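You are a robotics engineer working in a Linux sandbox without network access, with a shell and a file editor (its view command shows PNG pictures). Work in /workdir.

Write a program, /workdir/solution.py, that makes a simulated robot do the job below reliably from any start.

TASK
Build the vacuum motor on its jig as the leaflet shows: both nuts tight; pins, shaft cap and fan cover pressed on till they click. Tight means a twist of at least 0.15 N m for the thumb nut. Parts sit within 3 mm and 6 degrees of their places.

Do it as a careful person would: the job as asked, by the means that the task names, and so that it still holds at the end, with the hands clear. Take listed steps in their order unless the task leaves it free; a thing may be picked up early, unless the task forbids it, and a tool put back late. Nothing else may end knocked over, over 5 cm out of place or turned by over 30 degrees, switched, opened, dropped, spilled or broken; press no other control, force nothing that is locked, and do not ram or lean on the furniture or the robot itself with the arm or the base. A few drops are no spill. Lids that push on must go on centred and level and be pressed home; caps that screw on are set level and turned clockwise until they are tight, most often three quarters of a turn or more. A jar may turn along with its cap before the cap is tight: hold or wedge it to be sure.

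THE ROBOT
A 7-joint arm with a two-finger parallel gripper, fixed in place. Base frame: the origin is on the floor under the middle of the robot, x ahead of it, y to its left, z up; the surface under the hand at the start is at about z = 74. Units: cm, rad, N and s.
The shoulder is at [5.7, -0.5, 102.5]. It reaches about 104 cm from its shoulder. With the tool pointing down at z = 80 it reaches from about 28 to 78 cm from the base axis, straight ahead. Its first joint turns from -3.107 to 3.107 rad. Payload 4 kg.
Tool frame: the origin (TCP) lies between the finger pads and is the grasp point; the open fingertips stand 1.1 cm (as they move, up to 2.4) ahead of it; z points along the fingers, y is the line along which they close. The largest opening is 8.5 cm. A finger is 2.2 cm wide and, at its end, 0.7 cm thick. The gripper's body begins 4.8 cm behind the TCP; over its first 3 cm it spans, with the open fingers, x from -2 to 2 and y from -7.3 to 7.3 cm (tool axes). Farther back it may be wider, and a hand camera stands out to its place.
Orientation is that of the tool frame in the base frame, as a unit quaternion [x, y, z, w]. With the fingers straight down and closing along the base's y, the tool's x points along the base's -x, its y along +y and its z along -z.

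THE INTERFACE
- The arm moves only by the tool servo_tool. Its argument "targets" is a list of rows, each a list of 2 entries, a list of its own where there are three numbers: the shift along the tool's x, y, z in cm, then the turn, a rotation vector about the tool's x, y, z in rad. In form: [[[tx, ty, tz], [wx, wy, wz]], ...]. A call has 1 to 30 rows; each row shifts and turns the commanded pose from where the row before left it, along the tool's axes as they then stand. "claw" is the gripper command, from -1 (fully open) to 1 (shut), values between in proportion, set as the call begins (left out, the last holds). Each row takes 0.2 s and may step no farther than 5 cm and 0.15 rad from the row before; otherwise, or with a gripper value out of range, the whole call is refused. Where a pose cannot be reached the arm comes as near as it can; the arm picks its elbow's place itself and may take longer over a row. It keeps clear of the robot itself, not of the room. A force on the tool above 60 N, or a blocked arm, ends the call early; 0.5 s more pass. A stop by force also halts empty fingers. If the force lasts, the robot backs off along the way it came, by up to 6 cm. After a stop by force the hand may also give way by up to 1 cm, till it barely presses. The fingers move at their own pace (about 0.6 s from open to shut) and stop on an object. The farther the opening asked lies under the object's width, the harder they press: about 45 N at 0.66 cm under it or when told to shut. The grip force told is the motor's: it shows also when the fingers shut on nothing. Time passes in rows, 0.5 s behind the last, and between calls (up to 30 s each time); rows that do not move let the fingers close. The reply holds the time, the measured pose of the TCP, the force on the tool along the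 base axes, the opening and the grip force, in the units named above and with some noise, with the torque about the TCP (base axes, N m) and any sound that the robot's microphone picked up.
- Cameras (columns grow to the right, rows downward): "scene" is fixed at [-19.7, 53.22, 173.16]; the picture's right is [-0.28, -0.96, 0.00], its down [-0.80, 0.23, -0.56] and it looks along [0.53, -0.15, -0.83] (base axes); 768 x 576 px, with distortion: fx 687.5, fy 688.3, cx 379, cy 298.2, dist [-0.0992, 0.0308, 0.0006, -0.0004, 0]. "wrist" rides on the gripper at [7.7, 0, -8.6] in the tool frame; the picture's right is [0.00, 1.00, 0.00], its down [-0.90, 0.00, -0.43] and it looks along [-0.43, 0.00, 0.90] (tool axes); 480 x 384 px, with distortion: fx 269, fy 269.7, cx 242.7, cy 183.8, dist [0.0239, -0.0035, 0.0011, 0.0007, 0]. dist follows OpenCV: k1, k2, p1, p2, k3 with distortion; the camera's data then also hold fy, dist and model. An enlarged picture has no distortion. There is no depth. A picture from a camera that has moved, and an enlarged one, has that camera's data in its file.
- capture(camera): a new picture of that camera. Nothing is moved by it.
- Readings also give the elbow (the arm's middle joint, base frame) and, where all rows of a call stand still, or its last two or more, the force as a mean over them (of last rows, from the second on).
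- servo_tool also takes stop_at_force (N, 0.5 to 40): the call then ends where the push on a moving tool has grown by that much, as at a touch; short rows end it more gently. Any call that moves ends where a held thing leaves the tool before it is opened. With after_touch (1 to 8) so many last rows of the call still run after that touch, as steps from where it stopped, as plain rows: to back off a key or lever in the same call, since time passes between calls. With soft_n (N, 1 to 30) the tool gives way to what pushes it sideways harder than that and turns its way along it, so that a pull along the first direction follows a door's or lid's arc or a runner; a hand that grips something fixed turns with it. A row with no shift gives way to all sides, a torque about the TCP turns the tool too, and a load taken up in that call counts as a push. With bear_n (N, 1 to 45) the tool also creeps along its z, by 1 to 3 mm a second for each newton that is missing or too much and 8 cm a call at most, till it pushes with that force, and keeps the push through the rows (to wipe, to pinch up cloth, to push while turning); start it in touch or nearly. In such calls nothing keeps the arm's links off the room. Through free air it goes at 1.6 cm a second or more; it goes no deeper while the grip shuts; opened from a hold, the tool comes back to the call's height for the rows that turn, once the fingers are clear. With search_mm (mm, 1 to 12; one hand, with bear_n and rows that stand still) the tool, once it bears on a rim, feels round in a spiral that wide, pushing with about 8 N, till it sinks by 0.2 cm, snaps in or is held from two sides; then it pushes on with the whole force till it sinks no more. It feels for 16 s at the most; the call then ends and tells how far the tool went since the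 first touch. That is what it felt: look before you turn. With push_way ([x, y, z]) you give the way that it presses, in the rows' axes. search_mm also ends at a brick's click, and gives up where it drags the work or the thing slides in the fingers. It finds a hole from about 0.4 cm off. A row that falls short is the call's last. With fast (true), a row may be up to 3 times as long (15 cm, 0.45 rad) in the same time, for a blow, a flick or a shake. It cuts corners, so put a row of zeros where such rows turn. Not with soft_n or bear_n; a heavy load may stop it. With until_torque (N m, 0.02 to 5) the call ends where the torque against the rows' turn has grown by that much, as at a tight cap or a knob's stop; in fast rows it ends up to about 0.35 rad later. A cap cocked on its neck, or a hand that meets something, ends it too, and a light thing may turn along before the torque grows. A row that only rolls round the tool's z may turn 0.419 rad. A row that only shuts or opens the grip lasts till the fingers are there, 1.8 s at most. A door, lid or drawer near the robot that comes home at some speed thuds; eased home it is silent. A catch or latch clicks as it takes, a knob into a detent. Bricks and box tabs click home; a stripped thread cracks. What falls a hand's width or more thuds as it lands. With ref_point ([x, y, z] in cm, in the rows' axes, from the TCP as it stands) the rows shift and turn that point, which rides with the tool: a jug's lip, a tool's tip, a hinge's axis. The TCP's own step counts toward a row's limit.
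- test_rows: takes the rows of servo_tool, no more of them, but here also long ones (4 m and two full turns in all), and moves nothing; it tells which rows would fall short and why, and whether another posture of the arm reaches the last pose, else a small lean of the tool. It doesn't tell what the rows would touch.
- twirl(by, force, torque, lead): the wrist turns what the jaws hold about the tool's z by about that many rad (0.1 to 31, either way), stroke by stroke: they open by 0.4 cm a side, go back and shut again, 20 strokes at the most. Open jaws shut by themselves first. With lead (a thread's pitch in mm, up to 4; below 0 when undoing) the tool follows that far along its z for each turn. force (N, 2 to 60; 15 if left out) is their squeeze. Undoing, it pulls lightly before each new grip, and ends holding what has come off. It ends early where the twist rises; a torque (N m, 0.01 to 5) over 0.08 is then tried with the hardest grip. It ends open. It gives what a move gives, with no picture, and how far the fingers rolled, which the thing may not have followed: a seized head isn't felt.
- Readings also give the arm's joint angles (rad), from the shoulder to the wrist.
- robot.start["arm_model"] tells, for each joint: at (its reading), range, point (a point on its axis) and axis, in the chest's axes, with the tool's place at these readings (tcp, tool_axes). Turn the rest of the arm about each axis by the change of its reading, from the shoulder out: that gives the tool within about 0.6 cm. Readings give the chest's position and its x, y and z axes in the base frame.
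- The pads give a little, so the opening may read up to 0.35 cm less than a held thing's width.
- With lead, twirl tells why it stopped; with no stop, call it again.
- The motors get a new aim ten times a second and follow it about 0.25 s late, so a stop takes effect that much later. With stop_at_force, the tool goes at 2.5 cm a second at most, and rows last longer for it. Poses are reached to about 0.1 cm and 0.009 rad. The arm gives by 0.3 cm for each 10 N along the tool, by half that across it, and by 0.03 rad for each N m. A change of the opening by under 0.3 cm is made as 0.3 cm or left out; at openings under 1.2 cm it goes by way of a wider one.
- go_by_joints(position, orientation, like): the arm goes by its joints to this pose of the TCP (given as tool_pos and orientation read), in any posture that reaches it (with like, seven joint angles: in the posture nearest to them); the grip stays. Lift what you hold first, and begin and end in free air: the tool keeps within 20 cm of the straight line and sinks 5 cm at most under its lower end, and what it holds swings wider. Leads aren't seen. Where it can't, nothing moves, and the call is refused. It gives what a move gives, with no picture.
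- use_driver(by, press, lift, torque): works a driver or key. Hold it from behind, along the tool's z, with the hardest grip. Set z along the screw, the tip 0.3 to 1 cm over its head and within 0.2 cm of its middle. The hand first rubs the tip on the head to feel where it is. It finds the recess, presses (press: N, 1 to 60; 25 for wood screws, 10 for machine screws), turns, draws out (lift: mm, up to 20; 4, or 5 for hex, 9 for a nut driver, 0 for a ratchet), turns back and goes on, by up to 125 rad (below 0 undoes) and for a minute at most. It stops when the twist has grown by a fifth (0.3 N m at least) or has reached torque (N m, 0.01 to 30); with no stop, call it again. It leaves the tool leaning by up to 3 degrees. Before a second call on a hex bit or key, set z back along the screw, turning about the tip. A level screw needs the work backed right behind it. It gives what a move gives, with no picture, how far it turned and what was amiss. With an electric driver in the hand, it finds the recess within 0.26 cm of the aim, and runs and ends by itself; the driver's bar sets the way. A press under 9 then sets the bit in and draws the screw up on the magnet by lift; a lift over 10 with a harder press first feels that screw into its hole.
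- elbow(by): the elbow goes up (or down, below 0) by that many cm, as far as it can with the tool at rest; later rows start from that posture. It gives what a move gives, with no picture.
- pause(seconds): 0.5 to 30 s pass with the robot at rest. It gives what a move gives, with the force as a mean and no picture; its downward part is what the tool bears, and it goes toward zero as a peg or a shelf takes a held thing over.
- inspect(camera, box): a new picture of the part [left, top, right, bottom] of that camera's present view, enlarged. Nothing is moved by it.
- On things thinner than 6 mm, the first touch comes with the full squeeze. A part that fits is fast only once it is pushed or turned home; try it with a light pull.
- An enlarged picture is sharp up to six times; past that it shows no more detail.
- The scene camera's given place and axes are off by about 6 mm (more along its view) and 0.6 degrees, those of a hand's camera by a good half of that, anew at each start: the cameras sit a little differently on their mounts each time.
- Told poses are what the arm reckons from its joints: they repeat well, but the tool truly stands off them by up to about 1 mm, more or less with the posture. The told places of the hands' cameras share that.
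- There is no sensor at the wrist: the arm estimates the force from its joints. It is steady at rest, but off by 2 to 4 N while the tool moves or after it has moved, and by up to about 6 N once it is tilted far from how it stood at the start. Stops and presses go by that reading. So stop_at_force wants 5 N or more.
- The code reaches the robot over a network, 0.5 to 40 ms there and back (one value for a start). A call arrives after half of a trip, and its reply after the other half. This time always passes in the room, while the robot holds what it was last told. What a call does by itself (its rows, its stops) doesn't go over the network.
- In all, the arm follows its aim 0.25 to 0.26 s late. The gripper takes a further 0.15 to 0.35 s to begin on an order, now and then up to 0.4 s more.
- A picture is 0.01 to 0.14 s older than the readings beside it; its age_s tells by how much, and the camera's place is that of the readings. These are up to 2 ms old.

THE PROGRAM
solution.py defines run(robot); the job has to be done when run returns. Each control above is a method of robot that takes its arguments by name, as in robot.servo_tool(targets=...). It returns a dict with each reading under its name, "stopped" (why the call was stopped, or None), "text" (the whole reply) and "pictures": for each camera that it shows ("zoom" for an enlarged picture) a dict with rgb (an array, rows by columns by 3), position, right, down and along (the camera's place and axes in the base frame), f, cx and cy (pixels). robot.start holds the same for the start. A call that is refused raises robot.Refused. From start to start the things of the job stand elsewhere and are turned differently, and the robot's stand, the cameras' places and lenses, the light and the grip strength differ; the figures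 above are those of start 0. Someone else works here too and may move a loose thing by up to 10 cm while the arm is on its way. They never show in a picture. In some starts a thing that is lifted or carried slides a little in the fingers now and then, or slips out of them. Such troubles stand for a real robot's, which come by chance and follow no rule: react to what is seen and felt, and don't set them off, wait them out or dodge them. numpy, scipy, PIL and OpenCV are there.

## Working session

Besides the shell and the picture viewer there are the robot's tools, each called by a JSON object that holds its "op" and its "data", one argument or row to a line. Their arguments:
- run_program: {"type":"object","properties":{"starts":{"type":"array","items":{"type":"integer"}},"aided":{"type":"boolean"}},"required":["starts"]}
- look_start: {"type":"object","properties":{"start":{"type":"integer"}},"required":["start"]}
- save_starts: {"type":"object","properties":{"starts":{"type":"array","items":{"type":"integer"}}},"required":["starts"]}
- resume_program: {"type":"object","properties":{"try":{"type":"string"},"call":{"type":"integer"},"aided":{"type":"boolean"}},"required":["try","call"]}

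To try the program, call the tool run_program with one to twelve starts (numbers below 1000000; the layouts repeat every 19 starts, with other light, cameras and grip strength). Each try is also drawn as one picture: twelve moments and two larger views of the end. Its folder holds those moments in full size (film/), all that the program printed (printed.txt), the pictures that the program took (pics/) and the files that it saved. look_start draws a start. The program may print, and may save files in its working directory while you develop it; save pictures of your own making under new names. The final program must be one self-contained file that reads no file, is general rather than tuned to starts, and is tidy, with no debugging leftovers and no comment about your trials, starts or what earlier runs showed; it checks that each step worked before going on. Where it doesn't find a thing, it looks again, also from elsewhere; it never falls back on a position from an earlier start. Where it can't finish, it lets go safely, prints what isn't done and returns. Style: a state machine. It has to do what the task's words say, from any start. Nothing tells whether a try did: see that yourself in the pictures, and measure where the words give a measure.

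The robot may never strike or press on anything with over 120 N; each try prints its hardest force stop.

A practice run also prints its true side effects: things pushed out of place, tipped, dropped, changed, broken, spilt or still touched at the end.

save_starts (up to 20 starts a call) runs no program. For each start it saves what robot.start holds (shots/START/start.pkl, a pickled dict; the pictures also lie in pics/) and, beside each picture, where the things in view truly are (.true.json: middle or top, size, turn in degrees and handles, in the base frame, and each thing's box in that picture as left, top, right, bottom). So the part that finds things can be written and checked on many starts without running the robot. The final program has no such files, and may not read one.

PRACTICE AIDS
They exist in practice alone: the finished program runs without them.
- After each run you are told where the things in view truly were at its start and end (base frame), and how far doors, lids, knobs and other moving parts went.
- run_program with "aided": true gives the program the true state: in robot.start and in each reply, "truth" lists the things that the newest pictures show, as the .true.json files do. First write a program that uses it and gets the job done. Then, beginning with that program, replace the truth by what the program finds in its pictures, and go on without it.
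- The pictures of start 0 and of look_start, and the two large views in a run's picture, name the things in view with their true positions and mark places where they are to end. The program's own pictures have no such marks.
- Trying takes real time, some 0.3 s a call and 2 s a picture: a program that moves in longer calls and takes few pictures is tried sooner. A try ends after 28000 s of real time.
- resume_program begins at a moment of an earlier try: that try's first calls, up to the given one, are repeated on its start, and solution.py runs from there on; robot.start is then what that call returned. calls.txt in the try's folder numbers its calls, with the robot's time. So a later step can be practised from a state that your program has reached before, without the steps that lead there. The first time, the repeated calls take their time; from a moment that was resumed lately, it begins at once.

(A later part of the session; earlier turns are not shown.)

```bash
cd /workdir/dev; cat m8_bench.py m9_plan.py
```

```text
from m7_arm import *


# ---------------------------------------------------------------- what is known of the bench

LARGE = (BRACKET, IMPELLER, COVER, FRAME, STATOR, ROTOR, SEAL)
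SMALL = (HOLDER, HOLDER, BEARING, BEARING, NUT, NUT, SPACER, COLLAR, CAP, PIN, PIN)
LIKELY = 0.22
HALVES = ((15, 10, 265, 210), (215, 10, 465, 210))
MAP_CORNER, MAP_SIZE, MAP_CELL = np.array([-60.0, -120.0]), (380, 480), 0.5
TABLE_TOP = 74.0
CELLS = np.dstack([np.moveaxis(np.indices(MAP_SIZE), 0, -1) * MAP_CELL + MAP_CORNER, np.full(MAP_SIZE, TABLE_TOP)])


class Bench:
    """Keeps track of the fixtures, the loose parts and the parts that are built in."""

    def __init__(self, arm):
        self.arm, self.floor = arm, TABLE_TOP
        self.jig = self.stand = self.leaflet = None
        self.loose, self.built, self.missing = [], [], list(LARGE + SMALL)
        self.ghosts, self.shunned = [], []
        self.table = np.zeros(MAP_SIZE, bool)

    def things(self, but=None):
        return [thing for thing in [self.jig, self.stand, self.leaflet] + self.built + self.loose
                if thing not in (None, but)]

    # ------------------------------------------------------------ getting about

    def route(self, goal, lifts):
        """Poses and joint angles that take the hand, and what it holds, from over its place to over the goal."""
        arm, things = self.arm, self.things(but=self.arm.held)

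        def free(tool, margin):
            load = arm.held and Thing(arm.held.kind, tool @ inverse(arm.pose) @ arm.held.pose)
            if load and (gap_between(load, things, margin) < margin or load.skin[:, 2].min() < self.floor + margin):
                return False
            return clearance(tool, arm.opening, things, self.floor + margin, margin) >= margin

        for margin in (2.0, 0.6):
            for lift in lifts:
                height = max(arm.aim[2, 3], goal[2, 3]) + lift
                up, over = (raised(tool, max(height - tool[2, 3], 0)) for tool in (arm.aim, goal))
                first = arm.joints + joints_for(up, arm.joints) - joints_for(arm.aim, arm.joints)
                across, angles = joint_path(up, first, over, joints_for(over, joints_for(goal)))
                ends = straight_path(up, arm.aim, 2.0)[:-1] + straight_path(over, goal, 2.0)[:-1]
                if all(free(tool, margin) for tool in across[1:]) and all(free(tool, 0.01) for tool in ends):
                    return across, angles
        raise Trouble("the arm finds no way there")

    def travel(self, goal):
        """Goes up, across and down to the goal: by rows where the arm is at ease, else by its joints."""
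        arm = self.arm
        for attempt, lifts in enumerate(((-50, -6, 0, 3, 6, 10, 14, 19, 25), (3, 6, 10, 14, 19, 25), (12, 18, 25))):
            across, angles = self.route(goal, lifts)
            if not attempt and angles[:, 5].min() > 0.5 and abs(angles[0, 2]) < 0.45:
                stopped = arm.run(rows_through([arm.aim] + across + [goal]))
            else:
                stopped = apart(arm.aim, across[0]) > 0.1 and arm.move(across[0], within=2.0)
                legs = 1 + int(np.abs(angles[-1] - angles[0])[:6].max() / 0.9)
                for k in np.linspace(0, len(across) - 1, legs + 1).round().astype(int)[1:]:
                    stopped = stopped or arm.swing(across[k], angles[k])
                stopped = stopped or (apart(arm.aim, goal) > 0.1 and arm.move(goal))
            if not stopped and apart(arm.pose, goal) < 0.6:
                return
        raise Trouble("the arm does not get there")

    def can_look_from(self, tool):
        joints, things = joints_for(tool), self.things(but=self.arm.held)
        return slack(joints) > 0 and joints[5] > 0.2 and clearance(tool, self.arm.opening, things, self.floor + 2, 2) >= 2

    def view(self, point, distance, swing=0.0, slant=0.0):
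        """Takes the camera to where it looks at the point, as nearly in the way asked as arm and room allow."""
        bearing = heading(point - SHOULDER)
        ways = [(abs(more) + abs(aside) * 0.6 + back / 25, more, aside, back) for back in (0, 6, 14)
                for more in (0, 0.15, 0.3, 0.45, 0.6, 0.8, -0.2) for aside in (0, -0.4, 0.4, -0.9, 0.9, -1.5, 1.5)]
        for _, more, aside, back in sorted(ways):
            tool = self.arm.view_pose(point, distance + back, bearing + np.clip(swing + aside, -2.2, 2.2), slant + more)
            if self.can_look_from(tool):
                return self.travel(tool)
        raise Trouble("the camera can't get there")

    def outlooks(self, thing):
        """The close views that can be had of the thing: a cost, the way from it to the camera and the tool's pose."""
        arm, bearing, found = self.arm, heading(thing.middle - SHOULDER), []
        points, distance = carry(thing.pose, thinned(thing.kind.edges, 40)[:, :3]), 19 + 1.1 * thing.kind.radius
        for swing in (0.0, -0.7, 0.7, -1.4, 1.4, -2.1, 2.1):
            for slant in (-0.3, 0.0, 0.25, 0.5, 0.75, 1.0):
                for back in (0, 7, 15):
                    tool = arm.view_pose(thing.middle, distance + back, bearing + swing, slant)
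                    if self.can_look_from(tool):
                        eye = (tool @ arm.mount)[:3, 3]
                        cost = 0.12 * abs(swing) + back / 20 + 0.5 * max(0.6 - joints_for(tool)[5], 0)
                        found.append((cost, in_sight(points, eye, self.things(but=thing) + [thing]).mean(), eye, tool))
                        break
        if not found:
            raise Trouble(f"the camera can't get to the {thing.kind.name}")
        most = max(shown for _, shown, _, _ in found) + 0.01
        return [(cost + 2 * (1 - shown / most), unit(eye - thing.middle), tool) for cost, shown, eye, tool in found]

    def look_round(self, point, swing, slant):
        """Pictures of what lies round the point."""
        self.view(point, 38, swing, slant)
        return [self.arm.picture(box=box) for box in HALVES]

    # ------------------------------------------------------------ looking over the whole bench

    def sweep(self, offset=0.0):
        """Pictures from an arc round the robot, to both sides for as long as the mat shows in them."""
        arm, pictures = self.arm, []
        first = heading((self.jig.middle if self.jig else arm.pose[:3, 3]) - SHOULDER) + offset
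        rings = [(42, 42, 0.0), (64, 42, 0.0), (88, 47, 0.45)]
        for bearings in (first - 0.48 * np.arange(5), first + 0.48 * np.arange(1, 6)):
            for bearing in bearings[np.abs(bearings) < 1.8]:
                shots = []
                for radius, distance, slant in rings:
                    point = SHOULDER * [1, 1, 0] + radius * level(bearing) + self.floor * Z
                    self.travel(arm.view_pose(point, distance, bearing, slant))
                    shots += [arm.picture(box=box) for box in HALVES]
                rings.reverse()
                shots = [shot for shot in shots if shot.colours["mat"].mean() > 0.1]
                pictures += shots
                if len(shots) < 3:
                    break
        return pictures

    def map_table(self, pictures):
        """Finds the table's outline and the leaflet's foot from where the mat shows."""
        mat, seen = np.zeros(MAP_SIZE, bool), np.zeros(MAP_SIZE, bool)
        for picture in pictures:
            pixels = picture.project(CELLS)
            seen |= picture.inside(pixels)
            mat |= picture.read(picture.colours["mat"], pixels) > 0.6
        outline = hull_of(largest_patch(ndimage.binary_opening(mat, iterations=3)))
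        self.table = cv2.fillConvexPoly(np.zeros(MAP_SIZE, np.uint8), outline[:, ::-1].copy(), 1) > 0
        covered = ndimage.binary_erosion(self.table, iterations=4) & seen & ~mat
        for thing in self.things(but=self.leaflet):
            covered[covered] = thing.distance(CELLS[covered] + 0.5 * Z) > 2.0
        covered = largest_patch(ndimage.binary_opening(covered, iterations=3))
        if covered.sum() * MAP_CELL ** 2 > 150:
            corners = cv2.approxPolyDP(hull_of(covered), 4, True)[:, 0] * MAP_CELL + MAP_CORNER
            sides = [(np.append((a + b) / 2, self.floor), np.append(b - a, 0))
                     for a, b in zip(corners, np.roll(corners, -1, 0))]
            back = CELLS[covered].mean(0) - self.jig.middle
            middle, side = max(sides, key=lambda s: np.cross(s[1], unit(back))[2])
            self.leaflet = Thing(LEAFLET, pose(middle) @ spin(Z, heading(side)) @ spin(X, np.radians(60)))

    def find_fixtures(self, pictures):
        for name, kind in (("jig", JIG), ("stand", STAND)):
            found = sightings(kind, pictures, self.floor, self.things())
            if getattr(self, name) is None and found and found[0][0] > LIKELY:
                setattr(self, name, found[0][1])
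        return self.jig is not None and self.stand is not None

    def find_missing(self, pictures, fallen=False):
        """Looks in the pictures for the parts whose places aren't known; with fallen, however they may lie."""
        for group in [[kind] for kind in LARGE] + [list(dict.fromkeys(SMALL))]:
            found = []
            for kind in (kind for kind in group if kind in self.missing):
                rests = range(len(kind.rests)) if fallen else (0,)
                found += sightings(kind, pictures, self.floor, self.things(), rests)
                if fallen or kind.radius < 2:
                    for shelf, height in self.shelves():
                        found += sightings(kind, pictures, height, self.things(), rests, shelf)
            for score, thing in sorted(found, key=lambda pair: -pair[0]):
                taken = self.things() + [ghost for ghost in self.ghosts if ghost.kind is thing.kind]
                if score > LIKELY and thing.kind in self.missing and not any(overlap(thing, other) for other in taken):
                    self.missing.remove(thing.kind)
                    self.loose.append(thing)

    def lose(self, thing):
        """Takes note that the part isn't where it was thought to be."""
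        self.loose.remove(thing)
        self.missing.append(thing.kind)

    def review(self, pictures):
        """Brings what is known of the loose parts in line with new pictures."""
        for thing in list(self.loose):
            shots = [shot for shot in best_shots(thing, pictures) if shot.inside(shot.project(thing.skin)).all()
                     and in_sight(thing.skin, shot.eye[:3, 3], self.things(but=thing) + [shot.hand]).mean() > 0.7]
            if shots and fit(thing, shots, (0.2, 0.2, 0.03, 0, 0, 0.05), self.things())[1] < LIKELY:
                self.lose(thing)
        self.find_missing(pictures, fallen=True)

    def shelves(self):
        """The flat things on which a small part may lie, each with the height of its top."""
        tops = {JIG: PLATE_TOP, STAND: 3.15, FRAME: 0.6, BRACKET: 2.08, IMPELLER: 1.0}
        return [(thing, thing.pose[2, 3] + tops[thing.kind]) for thing in self.things() if thing.kind in tops]

    def calibrate(self, earlier):
        """Looks at the jig from several sides, which tells both where it is and how the camera sits on the hand;
        puts the earlier pictures right."""
        arm, jig, pictures = self.arm, self.jig, []
        for swing, slant in ((1.7, 0.0), (1.0, 0.5), (0.0, 0.35), (0.0, -0.3), (-1.0, 0.5), (-1.7, 0.0)):
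            self.view(jig.middle, 29, swing, slant)
            pictures.append(arm.picture_of(jig, 1.2))
        jig.pose, error = fit_mount(jig, pictures, self.things())
        arm.settle_mount(error)
        self.floor = jig.pose[2, 3]
        for picture in earlier:
            picture.eye = picture.eye @ error
        self.stand.pose, _ = fit(self.stand, best_shots(self.stand, earlier), (0.5, 0.5, 0.05, 0, 0, 0.1), self.things())


def hull_of(patch):
    return cv2.convexHull(np.argwhere(patch).astype(np.int32))[:, 0]


def largest_patch(mask):
    labels, count = ndimage.label(mask)
    return labels == 1 + np.argmax(np.bincount(labels.ravel(), minlength=count + 2)[1:])
from m8_bench import *


# ---------------------------------------------------------------- how each part can be held

class Grip:
    """A way to hold a part. The pads close along y of frame and touch the patch that xs and zs span in it.

    lowest: how far down the upright part the fingertips may reach where it is built in; None for a grip that only
    serves to move it. flat: the pads meet faces that lie one way only, not a cylinder round the part's axis.
    play: how far the part may hang askew between the pads.
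    """

    def __init__(self, width, xs, zs, lowest=None, frame=UPRIGHT, flat=False, play=0.01):
        self.width, self.lowest, self.frame, self.flat, self.play = width, lowest, frame, flat, play
        self.patch = np.array([(x, 0, z) for x in np.unique(np.linspace(*xs, 5)) for z in np.linspace(*zs, 7)])


ENDWISE, CROSSWISE = spin(X, np.pi / 2), spin(Z, np.pi / 2)
GRIPS = {
    FRAME: [Grip(2.08, (3.3, 5.4), (1.8, 4.1), 1.0, flat=True)],
    BEARING: [Grip(2.47, (0, 0), (0.05, 0.75), 0.27)],
    STATOR: [Grip(5.8, (-1.5, 1.5), (1.3, 3.7), 1.0, CROSSWISE, flat=True), Grip(5.8, (0, 0), (3.85, 4.55), flat=True)],
    ROTOR: [Grip(0.8, (0, 0), (11.8, 13.7), 11.0), Grip(3.96, (0, 0), (4.7, 7.4), 3.7)],
    HOLDER: [Grip(2.0, (1.3, 2.3), (0.1, 1.3), 1.05, flat=True), Grip(1.4, (-1.2, -0.4), (0.1, 1.3), flat=True),
             Grip(1.4, (-2.6, -1.8), (0.1, 1.3), flat=True),
             Grip(5.8, (-0.5, 0.5), (0.3, 1.1), None, shift(-0.5) @ CROSSWISE, flat=True)],
    PIN: [Grip(1.18, (0, 0), (1.6, 2.55), 0.85), Grip(2.6, (0, 0), (-0.1, 0.1), None, shift(z=1.3) @ ENDWISE)],
    BRACKET: [Grip(3.54, (0, 0), (2.2, 2.9), 2.25)],
    NUT: [Grip(2.14, (0, 0), (0.9, 1.6), 1.1)],
    SPACER: [Grip(1.7, (0, 0), (0.1, 0.9), 0.2)],
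    IMPELLER: [Grip(3.56, (0, 0), (1.2, 2.05), 1.2)],
    COLLAR: [Grip(1.48, (0, 0), (0.3, 0.85), 0.45)],
    CAP: [Grip(1.4, (0, 0), (0.8, 1.8), 0.7), Grip(2.0, (-0.4, 0.4), (-0.4, 0.4), None, shift(z=1.0) @ ENDWISE)],
    COVER: [Grip(4.34, (0, 0), (4.5, 5.4), 4.45)],
    SEAL: [Grip(0.92, (0, 0), (0.1, 0.9), 0.5, shift(y=2.42), play=0.08)],
}


class Target:
    """Where a part is to go next. goals are pairs of a pose and its cost; way is the side from which the part comes,
    in its own axes. entry: how far from the goal it meets what takes it, 0 on the mat. release: how far from the goal
    the fingers let it go. step: the leaflet's step, if the part is built in there."""

    def __init__(self, goals, grips, way=Z, entry=0.0, release=0.0, step=None):
        self.goals, self.grips, self.way, self.entry, self.release, self.step = goals, grips, way, entry, release, step


class Grasp:
    """A grip with the tool's pose on the part."""

    def __init__(self, grip, tool, cost):
        self.grip, self.tool, self.cost = grip, tool, cost
        self.opening = min(grip.width + 1.0, WIDEST)
        self.let_go = max(grip.width + 0.5, 1.3)


class Move:
    """A part's way from where it lies to one of a target's goals."""

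    def __init__(self, thing, grasp, target, goal, cost):
        self.thing, self.grasp, self.target, self.goal, self.cost = thing, grasp, target, goal, cost
        self.sighted = np.eye(4)


def turns_of(period, step=np.pi / 12):
    """The turns about z by multiples of the period, or in small steps all round where there is none."""
    return [spin(Z, angle) for angle in np.arange(0, 2 * np.pi - 0.01, period or step)]


def seat_pads(grip, frame, axes, limits):
    """Where the TCP goes so that the pads bear best on the patch, and how well they do (0 to 1).

    Each limit is a direction and the least level along it that the fingertips may reach."""
    patch, tip = carry(frame, grip.patch), tip_of(grip.width)
    middle = patch.mean(0)
    flat = (patch - middle) @ axes
    x, depth = (grid.ravel() for grid in np.meshgrid(np.arange(-1.5, 1.51, 0.05), np.arange(-0.4, 2.0, 0.05)))
    offsets = np.column_stack([x, np.zeros_like(x), tip - depth])
    corners = np.vstack([tip_corners(grip.width), tip_corners(min(grip.width + 1.0, WIDEST))])
    allowed = np.ones(len(x), bool)
    for way, least in limits:
        allowed &= middle @ way + (corners @ axes.T @ way).min() - offsets @ axes.T @ way >= least
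    if not allowed.any():
        return None, 0.0
    x, depth = x[allowed], depth[allowed]
    within = np.minimum(PAD - np.abs(x[:, None] + flat[:, 0]), depth[:, None] - flat[:, 2])
    bite = np.sqrt(np.clip(within / 0.6, 0, 1)).mean(1)
    best = np.argmax(bite - 0.02 * np.abs(x) - 0.01 * depth)
    return middle - axes @ offsets[allowed][best], bite[best]


def awkwardness(tool):
    """A cost for the hand's tilt and for a strained posture; endless where the arm can't be there."""
    tilt = np.arccos(np.clip(-tool[2, 2], -1, 1))
    if tilt > 1.35:
        return np.inf
    joints = joints_for(tool)
    strain = 0.08 * joints[6] ** 2 + 0.5 * max(0.4 - joints[5], 0) + 2 * max(joints[3] - 2.1, joints[5] - 1.45, 0)
    return tilt ** 2 + strain if slack(joints) >= 0 else np.inf


def grasps_of(thing, target):
    """All the ways to take the thing where it lies that also let it be put at the target."""
    floor, axis = thing.skin[:, 2].min(), thing.pose[:3, :3] @ target.way
    for grip in target.grips:
        lowest = grip.lowest if target.entry else (thing.kind.skin @ target.way).min() + 0.15
        limits = [(Z, floor + 0.15), (axis, thing.pose[:3, 3] @ axis + lowest)]
        for own_turn in turns_of(thing.kind.period * grip.flat):
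            frame = thing.pose @ own_turn @ grip.frame
            slope = abs(frame[2, 1])
            for roll in (0.0, -0.25, 0.25) if grip.flat and not target.entry else (0.0,):
                for pitch in np.radians(np.arange(0, 360, 15)) if slope < 0.55 else ():
                    for flip in (0.0, np.pi) if grip.flat else (0.0,):
                        axes = frame[:3, :3] @ turn(Y * pitch) @ turn(Z * flip) @ turn(X * roll)
                        if -axes[2, 2] > 0.22 and axes[:, 2] @ axis < 0.01:
                            place, bite = seat_pads(grip, frame, axes, limits)
                            if bite > 0.12:
                                cost = 0.8 * (1 - bite) + 3 * abs(roll) + 1.5 * slope + 0.5 * (grip.lowest is None)
                                yield Grasp(grip, inverse(thing.pose) @ pose(place, axes), cost)


class Planner:
    """Weighs the ways to move one thing among the others."""

    def __init__(self, bench, thing, others):
        self.bench, self.thing, self.others, self.known = bench, thing, others, {}

    def strain(self, tool):
        """A cost for the arm's posture, and for a pose at which something has gone wrong before."""
        key = tuple(np.round(tool[:3].ravel(), 1) + 0.0)
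            self.known[key] = awkwardness(tool) + sum(0.4 + 1.5 * (np.abs(old - tool)[:3, :3].max() < 0.45)
                                                      for old in self.bench.shunned if apart(old, tool) < 3)

    def crowding(self, tool, grip, opening, steps, things):
        """A cost for coming near things at that pose and on the way to it."""
        key = (grip, opening, len(things), *np.round(tool[:3].ravel(), 1) + 0.0)
            gap = clearance(tool, grip.width, self.others, self.bench.floor, 0.4)
            for step in steps:
                if gap > 0.06:
                    gap = min(gap, clearance(pose(step) @ tool, opening, things, self.bench.floor, 0.4))
            self.known[key] = 3 * (0.4 - gap) if gap > 0.06 else np.inf

    def taking(self, grasp):
        return self.crowding(self.thing.pose @ grasp.tool, grasp.grip, grasp.opening, [0 * Z, 1.5 * Z, 4 * Z],
                             self.others + [self.thing])

    def putting(self, grasp, target, goal):
        back = goal[:3, :3] @ target.way * (target.entry - target.release + 1.0)
        return self.crowding(goal @ pose(target.way * target.release) @ grasp.tool, grasp.grip, grasp.let_go,
                             [0 * Z, back / 2, back, 4 * Z], self.others)

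    def best(self, target, held=None):
        """The best move to the target, or None; held is the grasp where the fingers have the thing already."""
        choices, short = [], pose(target.way * target.release)
        for grasp in [held] if held else grasps_of(self.thing, target):
            first = 0.0 if held else grasp.cost + self.strain(self.thing.pose @ grasp.tool)
            if np.isfinite(first):
                choices += [(first + cost + self.strain(goal @ short @ grasp.tool), grasp, goal)
                            for goal, cost in target.goals]
        best, least = None, np.inf
        for cost, grasp, goal in sorted(choices, key=lambda choice: choice[0]):
            if cost >= least:
                break
            cost += 0.0 if held else self.taking(grasp)
            if cost < least:
                cost += self.putting(grasp, target, goal)
            if cost < least:
                best, least = Move(self.thing, grasp, target, goal, cost), cost
        return best

    def hardship(self):
        """The cost of the easiest way to pick the thing up."""
        thing, least = self.thing, np.inf
        grasps = grasps_of(thing, Target([], GRIPS[thing.kind], thing.pose[2, :3]))
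        costs = [(grasp.cost + self.strain(thing.pose @ grasp.tool), grasp) for grasp in grasps]
        for cost, grasp in sorted(costs, key=lambda pair: pair[0]):
            if cost < least:
                least = min(least, cost + self.taking(grasp))
        return least

    def halt(self, target):
        """The best move of the thing, as it lies, to a free place from which it can go on to the target, or None;
        and the cost of going on from there."""
        thing, known = self.thing, {}

        def onward(goal):
            axis = goal[:3, 2] if thing.kind.period == 0 else goal[:3, :2].ravel()
            key = (*np.round(carry(goal, thing.kind.middle)), *np.round(axis, 1) + 0.0)
            if key not in known:
                move = Planner(self.bench, Thing(thing.kind, goal), self.others).best(target)
                known[key] = move.cost if move else np.inf
            return known[key]

        halt = on_the_mat(self.bench, thing, thing.pose)
        halt.goals = [(goal, cost + 2 * min(onward(goal), 8.0)) for goal, cost in halt.goals]
        move = self.best(halt)
        return move, onward(move.goal) if move else np.inf


def free_spots(bench, thing, count=4):
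    """Places on the mat, handy to the arm and with room round them, other than where the thing lies."""
    cells = CELLS[::3, ::3].reshape(-1, 3)
    reach = np.linalg.norm((cells - SHOULDER)[:, :2], axis=1)
    size = np.linalg.norm((thing.skin - thing.middle)[:, :2], axis=1).max()
    edge = ndimage.distance_transform_edt(bench.table)[::3, ::3].ravel() * MAP_CELL - size
    usable = (reach > 40) & (reach < 70) & (edge > 3) & (np.linalg.norm(cells - thing.middle, axis=1) > 5)
    cells, reach, room = cells[usable], reach[usable], edge[usable]
    for other in bench.things(but=thing):
        room = np.minimum(room, np.min([other.distance(cells + Z * z) for z in (0.5, 1.7, 5.0)], axis=0) - size)
    costs = (0.25 * np.maximum(6 - room, 0) + ((reach - 54) / 16) ** 2
             + 0.1 * np.maximum(20 + size - np.linalg.norm(cells - bench.jig.middle, axis=1), 0)
             + np.linalg.norm(cells - thing.middle, axis=1) / 100)
    spots = []
    for k in np.argsort(costs):
        if room[k] > 1.2 and all(np.linalg.norm(cells[k] - spot) > 6 for spot, _ in spots):
            spots.append((np.append(cells[k, :2], bench.floor), costs[k]))
        if len(spots) == count:
            break
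    return spots


def on_the_mat(bench, thing, rest):
    """The target of putting the thing down somewhere free, to lie as in the pose rest."""
    rest = thing.kind.settled(pose(axes=rest[:3, :3]))
    goals = [(pose(spot) @ yaw @ rest, cost) for spot, cost in free_spots(bench, thing)
             for yaw in turns_of(0.0, np.pi / 6)]
    return Target(goals, GRIPS[thing.kind], rest[2, :3])
```

```bash
cd /workdir/dev; cat ma_build.py mb_job.py
```

```text
from m9_plan import *


# ---------------------------------------------------------------- the skills

SEEN = 0.35
ON_TABLE = np.array([0.4, 0.4, 0.04, 0.0, 0.0, 0.16])
ON_JIG = np.array([0.07, 0.07, 0.04, 0.0, 0.0, 0.01])
IN_PLACE = np.array([0.15, 0.15, 0.3, 0.04, 0.04, 0.03])
ASKEW = np.array([1.0, 1.0, 0.8, 0.15, 0.15, 0.15])
IN_HAND = np.array([0.1, 0.04, 0.1, 0.0, 0.04, 0.02])
SLID = np.array([0.5, 0.05, 0.5, 0.03, 0.25, 0.12])
PRESS_FACES = {BEARING: (0.8, 1.3), PIN: (2.59, 0.0), CAP: (2.0, 0.0), COVER: (4.3, 4.9), SEAL: (0.95, 4.8)}
HARDEST_PRESS = 50.0
NUT_LEAD, NUT_TORQUE = 0.8, 0.25


class Worker:
    """Looks at, takes, puts in and fastens one part."""

    def __init__(self, arm, bench):
        self.arm, self.bench = arm, bench

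    def locate(self, thing):
        """Looks at a loose part from close by, and if need be from another side; tells whether it is there."""
        outlooks = sorted(self.bench.outlooks(thing), key=lambda look: look[0] + 1.5 * angle_between(look[1], Z))
        aside = [look for look in outlooks if angle_between(look[1], outlooks[0][1]) > 0.35]
        for _, _, tool in outlooks[:1] + aside[:1]:
            self.bench.travel(tool)
            place, borne = fit(thing, [self.arm.picture_of(thing, 1.5)], ON_TABLE, self.bench.things())
            if borne > SEEN:
                thing.pose = place
                return True
        return False

    def take(self, thing, grasp):
        arm, bench, name = self.arm, self.bench, thing.kind.name
        arm.open_to(grasp.opening)
        bench.travel(raised(thing.pose @ grasp.tool, 4.0))
        place, borne = fit(thing, [arm.picture_of(thing)], ON_TABLE * 0.4, bench.things())
        if borne < SEEN:
            raise Trouble(f"the {name} doesn't show under the fingers")
        thing.pose, goal = place, place @ grasp.tool
        if arm.move(shift(z=1.5) @ goal, within=0.5, stop_at_force=15) or arm.move(goal, 0.15, 0.5, stop_at_force=12):
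            raise Trouble(f"the fingers met something on their way to the {name}")
        arm.open_to(0.0)
        if abs(arm.opening - grasp.grip.width + 0.1) > 0.4:
            arm.open_to(grasp.opening)
            raise Trouble(f"the fingers did not get the {name}")
        aside = (inverse(arm.pose) @ thing.pose @ grasp.tool)[1, 3]
        thing.pose = pose(-aside * arm.pose[:3, 1]) @ thing.pose
        arm.held, arm.held_width = thing, grasp.grip.width

    def lift(self):
        """Lifts the held part clear of what it lay on or stood in."""
        thing, others = self.arm.held, self.bench.things(but=self.arm.held)
        clear = (z for z in (3, 5, 8, 11, 14) if gap_between(Thing(thing.kind, shift(z=z) @ thing.pose), others, 1) > 0.3)
        self.arm.rise(next(clear, 3))

    def look_in_hand(self, grip):
        """Measures how the part sits in the fingers; tells whether it has slid."""
        arm, thing = self.arm, self.arm.held
        pictures, about = [arm.picture_of(thing, 1.2)], arm.pose @ shift(z=tip_of(arm.held_width) - 0.6)
        play = np.array([0, 0, 0, grip.play, 0, 0])
        place, borne = fit(thing, pictures, IN_HAND + play, about=about)
        other, other_borne = fit(thing, pictures, SLID + play, about=about)
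        if other_borne > borne + 0.06:
            place, borne = fit(Thing(thing.kind, other), pictures, IN_HAND + play, about=about)
        if borne < SEEN:
            raise Trouble(f"the {thing.kind.name} doesn't show as it was taken")
        change = step_of(inverse(about) @ place @ inverse(thing.pose) @ about)
        thing.pose = place
        return np.linalg.norm(change[:3]) > 0.3 or np.linalg.norm(change[3:]) > 0.1

    def sight(self, things, pictures):
        """The small motion that brings things which stand together in line with the pictures."""
        others = [other for other in self.bench.things() if other not in things]
        motion, borne = fit(Thing(Assembly(things), np.eye(4)), pictures, ON_JIG, others)
        return motion if borne > SEEN else np.eye(4)

    def tool_for(self, target, goal, height):
        """The tool's pose that has the held part that far from its goal."""
        return goal @ pose(target.way * height) @ inverse(self.arm.held.pose) @ self.arm.pose

    def insert(self, target, goal):
        """Takes the held part in, feeling round for the way if it catches; tells whether it got there."""
        arm, way = self.arm, goal[:3, :3] @ target.way
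        end, enough = target.release or -0.4, target.release + 0.3

        def height():
            return (arm.held.pose[:3, 3] - goal[:3, 3]) @ way

        for above, pace in ((1.1, 0.6), (0.4, 0.4)):
            if height() > target.entry + above:
                arm.move(self.tool_for(target, goal, target.entry + above), pace=pace, stop_at_force=15)
        arm.run(straight_path(arm.aim, self.tool_for(target, goal, end), 0.3), stop_at_force=10)
        if not target.entry:
            return height() < 0.45
        shallow = target.entry - target.release < 0.5
        for search in ({},) if shallow else ({}, {"search_mm": 3}, {"search_mm": 5}):
            for _ in range(3):
                before = height()
                if before < enough:
                    return True
                arm.bear(-way, 12, 0.4 if search else 1.0, **search)
                if height() > before - 0.15:
                    break
                if height() > enough:
                    arm.feel(way * (end - height()), 10, 0.3)
        return height() < (target.entry + 0.15 if shallow else enough)

    def let_go(self, grasp):
        self.arm.open_to(grasp.let_go)
        self.arm.move(raised(self.arm.aim, 4.0), within=1.0, pace=1.5)

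    def screw(self):
        """Runs the held nut down its rod; tells whether it is tight, so that a second try turns it no farther."""
        arm, self.arm.held = self.arm, None
        for _ in range(7):
            reply = arm.note(arm.robot.twirl(by=31.0, lead=NUT_LEAD, torque=NUT_TORQUE))
            if "torque" in (reply["stopped"] or "") and reply["fingers rolled"] < 0.5:
                return True
        return False

    def press(self, thing, goal, clicks):
        """Presses the part down with the fingertips, harder and harder, till it clicks or sits and sinks no more."""
        arm, bench, (face, opening) = self.arm, self.bench, PRESS_FACES[thing.kind]
        point, others, heard = carry(goal, Z * face), bench.things(but=thing), arm.clicks
        tools = [pose(point + Z * tip_of(opening), hand_axes(heading(point - SHOULDER) + yaw))
                 for yaw in np.linspace(-2.4, 2.4, 49)]
        tool = max(tools, key=lambda tool: min(clearance(shift(z=z) @ tool, opening, others, bench.floor, 0.5)
                                               for z in (0.3, 2, 5)) - 0.3 * awkwardness(tool))
        over = max(thing.pose[2, 3] - goal[2, 3], 0) + 0.7
        arm.open_to(opening)
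        bench.travel(shift(z=over + 4) @ tool)
        arm.move(shift(z=over + 0.7) @ tool, stop_at_force=10)
        arm.move(shift(z=over) @ tool, pace=0.4, stop_at_force=10)
        arm.feel(-Z * (over + 0.4), 8, 0.3)
        heights = [np.inf, np.inf]
        for _ in range(18):
            heights.append(arm.pose[2, 3] - tool[2, 3])
            seated = not clicks and heights[-1] < 0.22 and heights[-3] - heights[-1] < 0.06
            if seated or arm.clicks > heard or arm.reply["wrist_force"][2] > HARDEST_PRESS or arm.creep(-Z * 0.3)["stopped"]:
                break
        arm.creep(Z * 0.3 * len(heights), 0.5)
        arm.open_to(opening + 0.6)
        arm.rise(3.0)

    def examine(self, thing, goal, target, base):
        """Looks at a part that was put on base, from two sides. Gives the motion that brings base in line with the
        pictures, and the part's pose in them; None for that where it doesn't show near its goal."""
        bench, pictures = self.bench, []
        outlooks = bench.outlooks(thing)
        pairs = [(a[0] + b[0] - 1.5 * min(angle_between(a[1], b[1]), 0.75), a[2], b[2]) for a in outlooks for b in outlooks]
        for tool in sorted(min(pairs, key=lambda pair: pair[0])[1:], key=lambda tool: apart(tool, self.arm.pose)):
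            bench.travel(tool)
            pictures.append(self.arm.picture_of(thing, max(4.5 - thing.kind.radius, 1.0)))
        motion, others = self.sight(base, pictures), bench.things(but=thing)
        guesses = [Thing(thing.kind, motion @ goal @ pose(target.way * height))
                   for height in np.linspace(0, target.entry, 2 + int(target.entry))]
        fits = [fit(guess, pictures, IN_PLACE, others) for guess in guesses]
        if max(borne for _, borne in fits) < 0.5:
            fits += [fit(Thing(thing.kind, fit(guess, pictures, ASKEW, others)[0]), pictures, IN_PLACE, others)
                     for guess in guesses]
        place, borne = max(fits, key=lambda pair: pair[1])
        return motion, place if borne > SEEN else None
from ma_build import *


# ---------------------------------------------------------------- the leaflet's steps

class Step:
    """One part to build in. place is its pose on the end frame; way, entry and release are those of its Target.

    finish: what makes it fast: "press", "click" (pressed till it clicks) or "screw".
    """

    def __init__(self, name, kind, place, entry, release=0.0, way=Z, finish=None):
        self.name, self.kind, self.place, self.entry, self.release = name, kind, place, entry, release
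        self.way, self.finish = way, finish


HALF_TURN = spin(Z, np.pi)
STEPS = [
    Step("end frame", FRAME, shift(), 1.2),
    Step("lower bearing", BEARING, shift(z=0.9), 0.62, 0.45, finish="press"),
    Step("stator", STATOR, shift(z=4.35), 6.6),
    Step("rotor", ROTOR, shift(z=0.5), 8.5),
    Step("first brush holder", HOLDER, shift(*PIN_HOLE, 2.36), 4.2, way=X),
    Step("second brush holder", HOLDER, HALF_TURN @ shift(*PIN_HOLE, 2.36), 4.2, way=X),
    Step("first lock pin", PIN, shift(*PIN_HOLE, 2.66), 1.5, 0.8, finish="click"),
    Step("second lock pin", PIN, shift(*-PIN_HOLE, 2.66), 1.5, 0.8, finish="click"),
    Step("fan bracket", BRACKET, shift(z=8.2), 4.6),
    Step("upper bearing", BEARING, shift(z=10.5), 3.9, 0.5, finish="press"),
    Step("first thumb nut", NUT, shift(*ROD, 10.29), 1.4, 0.2, finish="screw"),
    Step("second thumb nut", NUT, shift(*-ROD, 10.29), 1.4, 0.2, finish="screw"),
    Step("spacer", SPACER, shift(z=11.3), 3.1),
    Step("impeller", IMPELLER, shift(z=12.3), 2.1),
    Step("collar", COLLAR, shift(z=12.5), 1.9, 1.55),
    Step("shaft cap", CAP, shift(z=13.42), 1.0, 0.45, finish="click"),
    Step("fan cover", COVER, shift(z=10.0), 4.6, 0.3, finish="click"),
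    Step("inlet seal", SEAL, shift(z=14.38), 1.1, 0.75, finish="press"),
]
MOST_SETBACKS, MOST_MOVES = 7, 14


class Job:
    """The state machine. Each state is a method that does its part and returns the next state; where something
    goes wrong, it raises Trouble, which leads to the state recover."""

    def __init__(self, robot):
        self.robot, self.arm = robot, Arm(robot)
        self.bench = Bench(self.arm)
        self.worker = Worker(self.arm, self.bench)
        self.todo = list(STEPS)
        self.in_the_way = []
        self.part = self.move = self.lost = self.trouble = None
        self.setbacks = self.moves = self.presses = self.clicks = 0
        self.surveyed = self.tight = False

    def run(self, state):
        while state:
            try:
                state = state()
            except (Trouble, self.robot.Refused) as trouble:
                print(f"{self.todo[0].name}: {trouble}")
                self.trouble, self.setbacks = trouble, self.setbacks + 1
                state = self.recover if self.setbacks < MOST_SETBACKS + 3 else None
        print("Not done: " + ", ".join(step.name for step in self.todo) if self.todo else "The motor is built.")

    # ------------------------------------------------------------ what the states go by

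    @property
    def base(self):
        """The things on which the present move puts its part."""
        if self.move.target.step:
            return self.bench.built or [self.bench.jig]
        return [self.bench.stand]

    def place_of(self, step):
        frame = self.bench.built[0].pose if self.bench.built else self.bench.jig.pose @ shift(z=PLATE_TOP)
        return frame @ step.place

    def target_for(self, part):
        """Where the part goes next: into the work, or first to where it stands the right way up."""
        kind, up = part.kind, part.pose[2, 2]
        if up > 0.8 or (kind is PIN and up > -0.5):
            step = next(step for step in self.todo if step.kind is kind)
            goals = [(self.place_of(step) @ own_turn, 0.0) for own_turn in turns_of(kind.period)]
            return Target(goals, GRIPS[kind][:1], step.way, step.entry, step.release, step)
        return self.socket() if kind is ROTOR else on_the_mat(self.bench, part, UPRIGHT if up > -0.5 else LYING)

    def socket(self):
        """The target of standing the rotor in the stand, so that it can be taken by the top of its shaft."""
        goals = [(self.bench.stand.pose @ shift(*SOCKET, 0.42) @ own_turn, 0.0) for own_turn in turns_of(0.0)]
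        return Target(goals, GRIPS[ROTOR][1:], entry=2.8)

    def hinders(self, part):
        """Whether the part lies where the work will be, or would be hard to take once the work has grown."""
        bench, fixtures = self.bench, [thing for thing in self.bench.things() if thing not in self.bench.loose]
        work = [Thing(step.kind, self.place_of(step)) for step in STEPS]
        before = work[:max(k for k, step in enumerate(STEPS) if step.kind is part.kind)]
        return bool(before) and (gap_between(part, work, 1.5) < 1.5 or Planner(bench, part, fixtures + before).hardship()
                                 > Planner(bench, part, fixtures).hardship() + 0.6)

    def blocker(self, target):
        """The loose part that most likely keeps the present one from getting to the target."""
        bench, part = self.bench, self.part
        spots = np.array([part.middle] + [goal[:3, 3] for goal, _ in target.goals[:1]])
        near = sorted((other for other in bench.loose if other not in self.in_the_way + [part]),
                      key=lambda other: other.distance(spots).min())[:4]
        for other in near:
            planner = Planner(bench, part, [thing for thing in bench.things(but=part) if thing is not other])
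            if planner.best(target) or np.isfinite(planner.halt(target)[1]):
                return other
        if near and near[0].distance(spots).min() < 8 + part.kind.radius:
            return near[0]
        raise Trouble(f"there is no way to move the {part.kind.name}")

    def lose(self, part):
        self.lost = part
        self.bench.lose(part)
        return self.search

    # ------------------------------------------------------------ the states

    def survey(self):
        """Finds the fixtures and the parts, and measures the camera against the jig."""
        bench, pictures = self.bench, []
        for offset in (0.0, 0.24):
            pictures += bench.sweep(offset)
            if not bench.find_fixtures(pictures):
                continue
            if self.arm.mounts is not None:
                bench.calibrate(pictures)
            bench.find_missing(pictures)
            if not bench.missing:
                break
        if not bench.find_fixtures(pictures):
            raise Trouble("the jig and its stand don't show")
        bench.map_table(pictures)
        self.in_the_way, self.surveyed = [part for part in bench.loose if self.hinders(part)], True
        return self.choose

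    def choose(self):
        """Settles which part is handled next."""
        bench, self.move = self.bench, None
        if not self.todo:
            return None
        self.in_the_way = [part for part in self.in_the_way if part in bench.loose]
        place = self.place_of(self.todo[0])
        parts = self.in_the_way[-1:] or [part for part in bench.loose if part.kind is self.todo[0].kind]
        if not parts:
            return self.search
        self.part = self.part if self.part in parts else min(parts, key=lambda part: apart(part.pose, place))
        return self.locate

    def locate(self):
        if self.worker.locate(self.part):
            return self.plan
        self.bench.ghosts.append(self.part)
        return self.lose(self.part)

    def search(self):
        """Looks for a part that has gone: round where it was last, from several sides, then all over the bench."""
        bench, lost, self.lost = self.bench, self.lost, None
        kind = lost.kind if lost else self.todo[0].kind
        point, count = lost and np.append(lost.middle[:2], bench.floor), bench.missing.count(kind)
        looks = [(bench.look_round, point, *way) for way in ((0.0, 0.0), (1.5, 0.2), (-1.5, 0.2))] if lost else []
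        for look, *how in looks + [(bench.sweep, 0.16 * (self.setbacks % 3))]:
            known = list(bench.loose)
            bench.review(look(*how))
            if not bench.built:
                self.in_the_way += [part for part in bench.loose if part not in known and self.hinders(part)]
            if bench.missing.count(kind) < count:
                return self.choose
        bench.ghosts.clear()
        raise Trouble(f"the {kind.name} doesn't show anywhere")

    def plan(self):
        """Plans the part's next move: straight on, by way of a handier place, or after a neighbour has made room."""
        part, self.moves = self.part, self.moves + 1
        if self.moves > MOST_MOVES + 3 * len(self.bench.loose) * (not self.bench.built):
            return self.give_up
        planner, target = Planner(self.bench, part, self.bench.things(but=part)), self.target_for(part)
        move = None if part in self.in_the_way else planner.best(target)
        if move is None or move.cost > 1.8:
            halt, onward = planner.halt(target)
            if part in self.in_the_way or onward + 1.2 < (move.cost if move else np.inf):
                move = halt
        if move is None:
            self.in_the_way.append(self.blocker(target))
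            return self.choose
        self.move, self.presses, self.tight, self.clicks = move, 0, False, self.arm.clicks
        return self.grasp

    def grasp(self):
        move = self.move
        self.worker.take(self.part, move.grasp)
        height, aside, _ = offsets(self.part.pose, move.goal, move.target.way)
        if move.target.step and aside < 0.3 and -0.5 < height < move.target.entry - 0.3:
            return self.insert
        self.worker.lift()
        return self.carry

    def carry(self):
        """Takes the part over its goal, and looks there at both."""
        arm, bench, worker = self.arm, self.bench, self.worker
        for _ in range(3):
            move = self.move
            bench.travel(worker.tool_for(move.target, move.goal, move.target.entry + 2.0))
            if not worker.look_in_hand(move.grasp.grip):
                break
            held = Grasp(move.grasp.grip, inverse(self.part.pose) @ arm.pose, 0.0)
            other = Planner(bench, self.part, bench.things(but=self.part)).best(move.target, held)
            if other is None:
                raise Trouble(f"the {self.part.kind.name} has slid too far in the fingers")
            move.grasp, move.goal = held, other.goal
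        if move.target.entry:
            move.sighted = worker.sight(self.base, [arm.picture(Assembly(self.base).skin)])
        return self.insert

    def insert(self):
        move = self.move
        if not self.worker.insert(move.target, move.sighted @ move.goal):
            raise Trouble(f"the {self.part.kind.name} doesn't go in" if move.target.entry else "the place isn't free")
        return self.release

    def release(self):
        step = self.move.target.step
        if step and step.finish == "screw":
            self.tight = self.worker.screw()
            self.arm.rise(5.0)
        else:
            self.worker.let_go(self.move.grasp)
        if step:
            return self.check
        self.part.pose = self.move.goal
        if self.part in self.in_the_way:
            self.in_the_way.remove(self.part)
        return self.choose

    def check(self):
        """Looks at how the part sits, and goes on, presses it, or takes it up again."""
        part, move, step = self.part, self.move, self.todo[0]
        motion, place = self.worker.examine(part, move.goal, move.target, self.base)
        if place is None:
            self.setbacks += 1
            return self.lose(part)
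        part.pose = inverse(motion) @ place
        height, aside, tilt = offsets(part.pose, move.goal, step.way)
        self.follow(motion)
        if aside > 0.25 or tilt > 0.09:
            raise Trouble(f"the {part.kind.name} sits askew")
        if step.finish in ("press", "click"):
            silent = step.finish == "click" and self.arm.clicks == self.clicks
            if self.presses < 3 and (not self.presses or silent or height > 0.2):
                return self.press
        if height > 0.28 or (step.finish == "screw" and not self.tight):
            raise Trouble(f"the {part.kind.name} isn't home")
        return self.accept

    def follow(self, motion):
        """Takes over how far the work has shifted and turned within its play on the jig."""
        if self.bench.built:
            motion = shift(*motion[:2, 3]) @ spin(Z, heading(motion[:3, 0]))
            for thing in self.bench.built + [self.part]:
                thing.pose = motion @ thing.pose
            self.move.goal = motion @ self.move.goal

    def press(self):
        self.presses += 1
        self.worker.press(self.part, self.move.goal, self.todo[0].finish == "click")
        return self.check

    def accept(self):
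        bench, part, step = self.bench, self.part, self.todo.pop(0)
        off = inverse(self.move.goal) @ part.pose
        part.pose = self.move.goal @ (UPRIGHT if bench.built else shift(*off[:2, 3]) @ spin(Z, heading(off[:3, 0])))
        bench.loose.remove(part)
        bench.built.append(part)
        bench.shunned.clear()
        self.setbacks = self.moves = 0
        print(f"{step.name}: done")
        return self.choose

    def recover(self):
        """Gets the hand clear after a setback, and settles where to go on from."""
        arm, move, part = self.arm, self.move, self.part
        if move and not isinstance(self.trouble, Dropped):
            self.bench.shunned.append(arm.pose)
        if arm.held:
            height, aside, _ = offsets(part.pose, move.goal, move.target.way)
            if aside < 1.5 and height < move.target.entry + 1.0:
                arm.move(pose(move.goal[:3, :3] @ move.target.way * (move.target.entry + 1.5 - height)) @ arm.aim, 1.0, 1.0)
            again = move.target.entry and self.setbacks % 3 and self.setbacks < MOST_SETBACKS
            return self.carry if again else self.put_down
        arm.rise(4.0)
        if self.setbacks >= MOST_SETBACKS:
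            return self.give_up
        if not self.surveyed:
            return self.survey
        if isinstance(self.trouble, Dropped):
            self.bench.ghosts.clear()
            near = move.target.step and offsets(part.pose, move.goal, Z)[1] < 6
            return self.check if near else self.lose(part)
        return self.choose

    def put_down(self):
        """Sets the held part down where it can be taken afresh; where no such place can be reached, straight down."""
        bench, part = self.bench, self.part
        held = Grasp(self.move.grasp.grip, inverse(part.pose) @ self.arm.pose, 0.0)
        targets = [self.socket()] * (part.kind is ROTOR) + [
            on_the_mat(bench, part, rest @ own_turn) for rest in part.kind.rests[:2]
            for own_turn in (turns_of(0.0, np.pi / 6) if abs(rest[2, 2]) < 0.5 else [UPRIGHT])]
        moves = [move for target in targets if (move := Planner(bench, part, bench.things(but=part)).best(target, held))]
        if moves and self.setbacks <= MOST_SETBACKS:
            move = self.move = min(moves, key=lambda move: move.cost)
            bench.travel(self.worker.tool_for(move.target, move.goal, move.target.entry + 2.0))
            self.worker.insert(move.target, move.goal)
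        else:
            self.arm.feel(-Z * (self.arm.pose[2, 3] - bench.floor), 8)
        self.worker.let_go(held)
        return self.give_up if self.setbacks >= MOST_SETBACKS else self.choose

    def give_up(self):
        self.arm.rise(6.0)
        return None


def offsets(place, goal, way):
    """How far a pose is from the goal along the goal's way and across it, and by how much it is tilted."""
    off = inverse(goal) @ place
    height = off[:3, 3] @ way
    return height, np.linalg.norm(off[:3, 3] - height * way), angle_between(off[:3, 2], Z)


def run(robot):
    job = Job(robot)
    job.run(job.survey)
```

```bash
cd /workdir/dev; cat dbg.py lg.sh look.py; ls ../runs | tail -8
```

```text
"""development hooks: logging, pickling, drawing"""
import sys,os,time,pickle,copyreg,json
sys.path.insert(0,'/workdir/dev')
import m3_parts as P3, m4_vision as V, m6_hand as H
from m8_bench import *
np.set_printoptions(suppress=True,precision=3,linewidth=200)
KINDS={k.name:k for k in vars(P3).values() if isinstance(k,Kind)}
def _kind(n,o=None): return KINDS[n] if o is None else hand_kind(o)
def _red(k):
    if k.name=='hand': return _kind,('hand',round(float(2*(k.solids[1].middle[1]-k.solids[1].half[1])),1))
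    return _kind,(k.name,)
copyreg.pickle(Kind,_red)
def _pic(d,eye,hand): return Picture(d,eye,hand)
copyreg.pickle(Picture,lambda p:(_pic,({'rgb':p.rgb,'f':p.f,'cx':p.centre[0],'cy':p.centre[1]},p.eye,p.hand)))
def log(*a):
    with open('log.txt','a') as f: print(*a,file=f)
def overlay(p,things,others=(),gamma=.8,col=(255,0,255)):
    im=np.ascontiguousarray((255*(p.rgb[...,::-1]/255.)**gamma).astype(np.uint8))
    for t in things:
        E=shown_edges(t,p,others)
        for u in p.project(carry(t.pose,E[:,:3])): cv2.circle(im,(int(round(u[0]*8)),int(round(u[1]*8))),8,col,-1,cv2.LINE_AA,3)
    return im
def pstr(T): return '%s yaw %.1f tilt %.1f'%(T[:3,3].round(3),np.degrees(heading(T[:3,0])),np.degrees(angle_between(T[:3,2],Z)))
NAMES={FRAME:'end frame',STATOR:'wound stator',ROTOR:'wound rotor',BRACKET:'fan bracket',SPACER:'shaft spacer',IMPELLER:'fan impeller',COLLAR:'flanged collar',SEAL:'inlet seal',BEARING:'motor bearing',HOLDER:'brush holder',CAP:'shaft cap',COVER:'fan cover',PIN:'lock pin',NUT:'thumb nut'}
class Spy:
    """logs every call"""
    def __init__(s,robot,n=0): s.r=robot; s.n=n; s.start=robot.start; s.Refused=robot.Refused
    def __getattr__(s,name):
        f=getattr(s.r,name)
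        def g(**k):
            try: r=f(**k)
            except Exception as e:
                s.n+=1; log('#%d'%s.n,name,'REFUSED',e); raise
            s.n+=1
            if name not in('inspect','capture'):
                o={a:(np.round(b,2).tolist() if not isinstance(b,(bool,str)) else b) for a,b in k.items() if a not in('targets','orientation','position')}
                known=('stopped','text','time','tool_pos','orientation','wrist_force','wrist_torque','opening','grip_force','joint angles','elbow','pictures','truth','stops so far','mean force','chest position','chest axes',"joints allow a turn about the tool's z of")
                if 'tool_pos' in r:
                    log('#%d'%s.n,name[:5],len(k.get('targets',[])),o or '','t',r['time'],r['tool_pos'],'F',r['wrist_force'],'o',r['opening'],'q',np.round(r['joint angles'],1).tolist() if r['stopped'] or name[0]=='g' else '',r['stopped'] or '',{a:b for a,b in r.items() if a not in known} or '')
                else: log('#%d'%s.n,name,r['text'])
                if name=='twirl' or 'bear_n' in k: log('   TEXT',' / '.join(l for l in r['text'].split('\n') if not l.startswith(('time','tool_pos','orientation','joint','elbow','chest','opening'))))
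            return r
        return g
import ma_build as MA, m8_bench as MB, mb_job as MJ, gzip, traceback
from mb_job import *
Assembly.name='work'
def _step(n): return [s for s in STEPS if s.name==n][0]
copyreg.pickle(Step,lambda s:(_step,(s.name,)))
def _grip(n,k): return GRIPS[KINDS[n]][k]
copyreg.pickle(Grip,lambda g:(_grip,[(k.name,v.index(g)) for k,v in GRIPS.items() if g in v][0]))
def _jpic(j,f,c,eye,hand): return Picture({'rgb':cv2.imdecode(j,1),'f':f,'cx':c[0],'cy':c[1]},eye,hand)
copyreg.pickle(Picture,lambda p:(_jpic,(cv2.imencode('.jpg',p.rgb,[1,96,cv2.IMWRITE_JPEG_SAMPLING_FACTOR,cv2.IMWRITE_JPEG_SAMPLING_FACTOR_444])[1],p.f,p.centre,p.eye,p.hand)))
_fit=V.fit; SHOT=[0]; SPY=[None]; JOB=[None]
def spyfit(thing,pictures,spread,others=(),about=None,**k):
    r=_fit(thing,pictures,spread,others,about,**k); SHOT[0]+=1; n='f%04d_%03d'%(SPY[0].n if SPY[0] else 0,SHOT[0]%1000)
    ab=pose(thing.middle) if about is None else about; who=sys._getframe(1).f_code.co_name
    log('FIT',n,who,thing.kind.name,'step',step_of(inverse(ab)@r[0]@inverse(thing.pose)@ab),'borne %.2f'%r[1],pstr(r[0]))
    os.makedirs('fits',exist_ok=True)
    pickle.dump((thing,pictures,spread,others,about,r),open('fits/%s.pkl'%n,'wb'))
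    return r
def save(job,name):
    arm=job.arm; r=arm.robot; arm.robot=job.robot=None; lens=arm.lens; arm.lens=dict(lens,rgb=np.zeros((384,480,0),np.uint8)); rep=arm.reply; arm.reply={k:v for k,v in rep.items() if k!='pictures'}
    os.makedirs('states',exist_ok=True)
    pickle.dump((job,r.n,name),gzip.open('states/%04d_%s.pkl'%(r.n,name),'wb',1)); arm.robot=job.robot=r; arm.lens=lens; arm.reply=rep
def load(f): return pickle.load(gzip.open(f,'rb'))
STATES='survey choose locate search plan grasp carry insert release check press accept recover put_down give_up'.split()
def hook():
    MA.fit=spyfit
    def wrap_state(name):
        f=getattr(Job,name)
        def g(job):
            t=time.process_time()
            log('STATE',name,'#%d'%job.robot.n,'[%s]'%(job.todo[0].name if job.todo else ''),job.part and job.part.kind.name,str(job.trouble) if name=='recover' else '')
            if name not in('survey','locate','accept','release'): save(job,name)
            r=f(job); m=job.move
            if name=='plan' and r==job.grasp:
                T=m.thing.pose@m.grasp.tool; G=m.goal@m.grasp.tool
                log('PLAN',m.thing.kind.name,'->',m.target.step.name if m.target.step else 'socket' if m.target.entry else 'mat','cost %.2f'%m.cost,'w %.2f'%m.grasp.grip.width,'tilts %.0f %.0f'%tuple(np.degrees(np.arccos(-A[2,2].clip(-1,1))) for A in (T,G)),m.thing.middle.round(1),m.goal[:3,3].round(1),'cpu %.1f'%(time.process_time()-t))
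            if name=='survey':
                b=job.bench; log('SURVEY jig',pstr(b.jig.pose),'err',step_of(job.arm.mount_error),'missing',[k.name for k in b.missing],'way',[p.kind.name for p in job.in_the_way],'leaf',b.leaflet and pstr(b.leaflet.pose),'cpu %.1f'%(time.process_time()-t))
            if name=='check' and job.part in job.bench.loose: log('CHECK',job.todo[0].name,'h %.2f aside %.2f tilt %.3f'%offsets(job.part.pose,m.goal,m.target.way),r.__name__)
            if name=='insert': log('INSERTED h %.2f aside %.2f tilt %.3f'%offsets(job.part.pose,m.sighted@m.goal,m.target.way))
            return r
        g.__name__=name; setattr(Job,name,g)
    for n in STATES: wrap_state(n)
    fm=Bench.find_missing
    def find_missing(b,pictures,*a,**k):
        os.makedirs('fits',exist_ok=True); pickle.dump((pictures,b.things(),b.missing,b.floor),open('fits/find%04d.pkl'%SPY[0].n,'wb')); old=list(b.loose); t=time.process_time()
        fm(b,pictures,*a,**k); log('FOUND',[(t.kind.name,t.middle.round(1).tolist(),round(t.pose[2,2],1)) for t in b.loose if t not in old][:4],'missing',[k.name for k in b.missing],'cpu %.1f'%(time.process_time()-t))
    Bench.find_missing=find_missing
    MJ.print=lambda *a:log('SAY',*a)
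def start(robot,resume=None,until=None):
    hook()
    if resume:
        job,n,name=load(resume); job.robot=job.arm.robot=SPY[0]=Spy(robot,n)
    else:
        SPY[0]=Spy(robot); job=Job(SPY[0]); name='survey'
    if until:
        acc=Job.accept
        def accept(j):
            r=acc(j); return None if len(j.bench.built)>=until else r
        Job.accept=accept
    try: job.run(getattr(job,name))
    except Exception: log('CRASH',traceback.format_exc()); raise
#!/bin/bash
# compact log of a run
f=$(ls -d /workdir/runs/${1}* | tail -1)/log.txt
grep -v -E "^   TEXT|^#[0-9]+ servo [0-9]+  t .* q   $|claw|go_by 0.*\]  $|_force': 1[25]\}.* q   $|^SAVED" $f | sed -E "s/ q +$//; s/stopped in row ([0-9]+): the force on the tool changed.*/TOUCH row \1/; s/\{'stop_at_force': ([0-9]+)\}/saf\1/; s/ t [0-9.]+ / /; s/'push_way': [^]]*\]//; s/ +/ /g" | cut -c1-${2:-220}
from dbg import *
# look.py out scale pkl... : overlays drawn after enlarging
def big(p,things,k=2,others=()):
    im=cv2.resize(np.ascontiguousarray((255*(p.rgb[...,::-1]/255.)**.8).astype(np.uint8)),None,fx=k,fy=k,interpolation=cv2.INTER_CUBIC)
    for t in things:
        E=shown_edges(t,p,others)
        for u in (p.project(carry(t.pose,E[:,:3]))+.5)*k-.5: cv2.circle(im,(int(round(u[0]*8)),int(round(u[1]*8))),9,(255,0,255),-1,cv2.LINE_AA,3)
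    return im
if __name__=='__main__':
    ims=[]
    for f in sys.argv[3:]:
        th,ps,sp,ot,ab=pickle.load(open(f,'rb')); ims+=[big(p,[th],float(sys.argv[2]),[o for o in ot if o is not th]) for p in ps]
    cv2.imwrite(sys.argv[1],np.hstack(ims))
023_start0
024_start0
025_start0
026_start0
027_start0
028_start0
029_start0
030_start0
```

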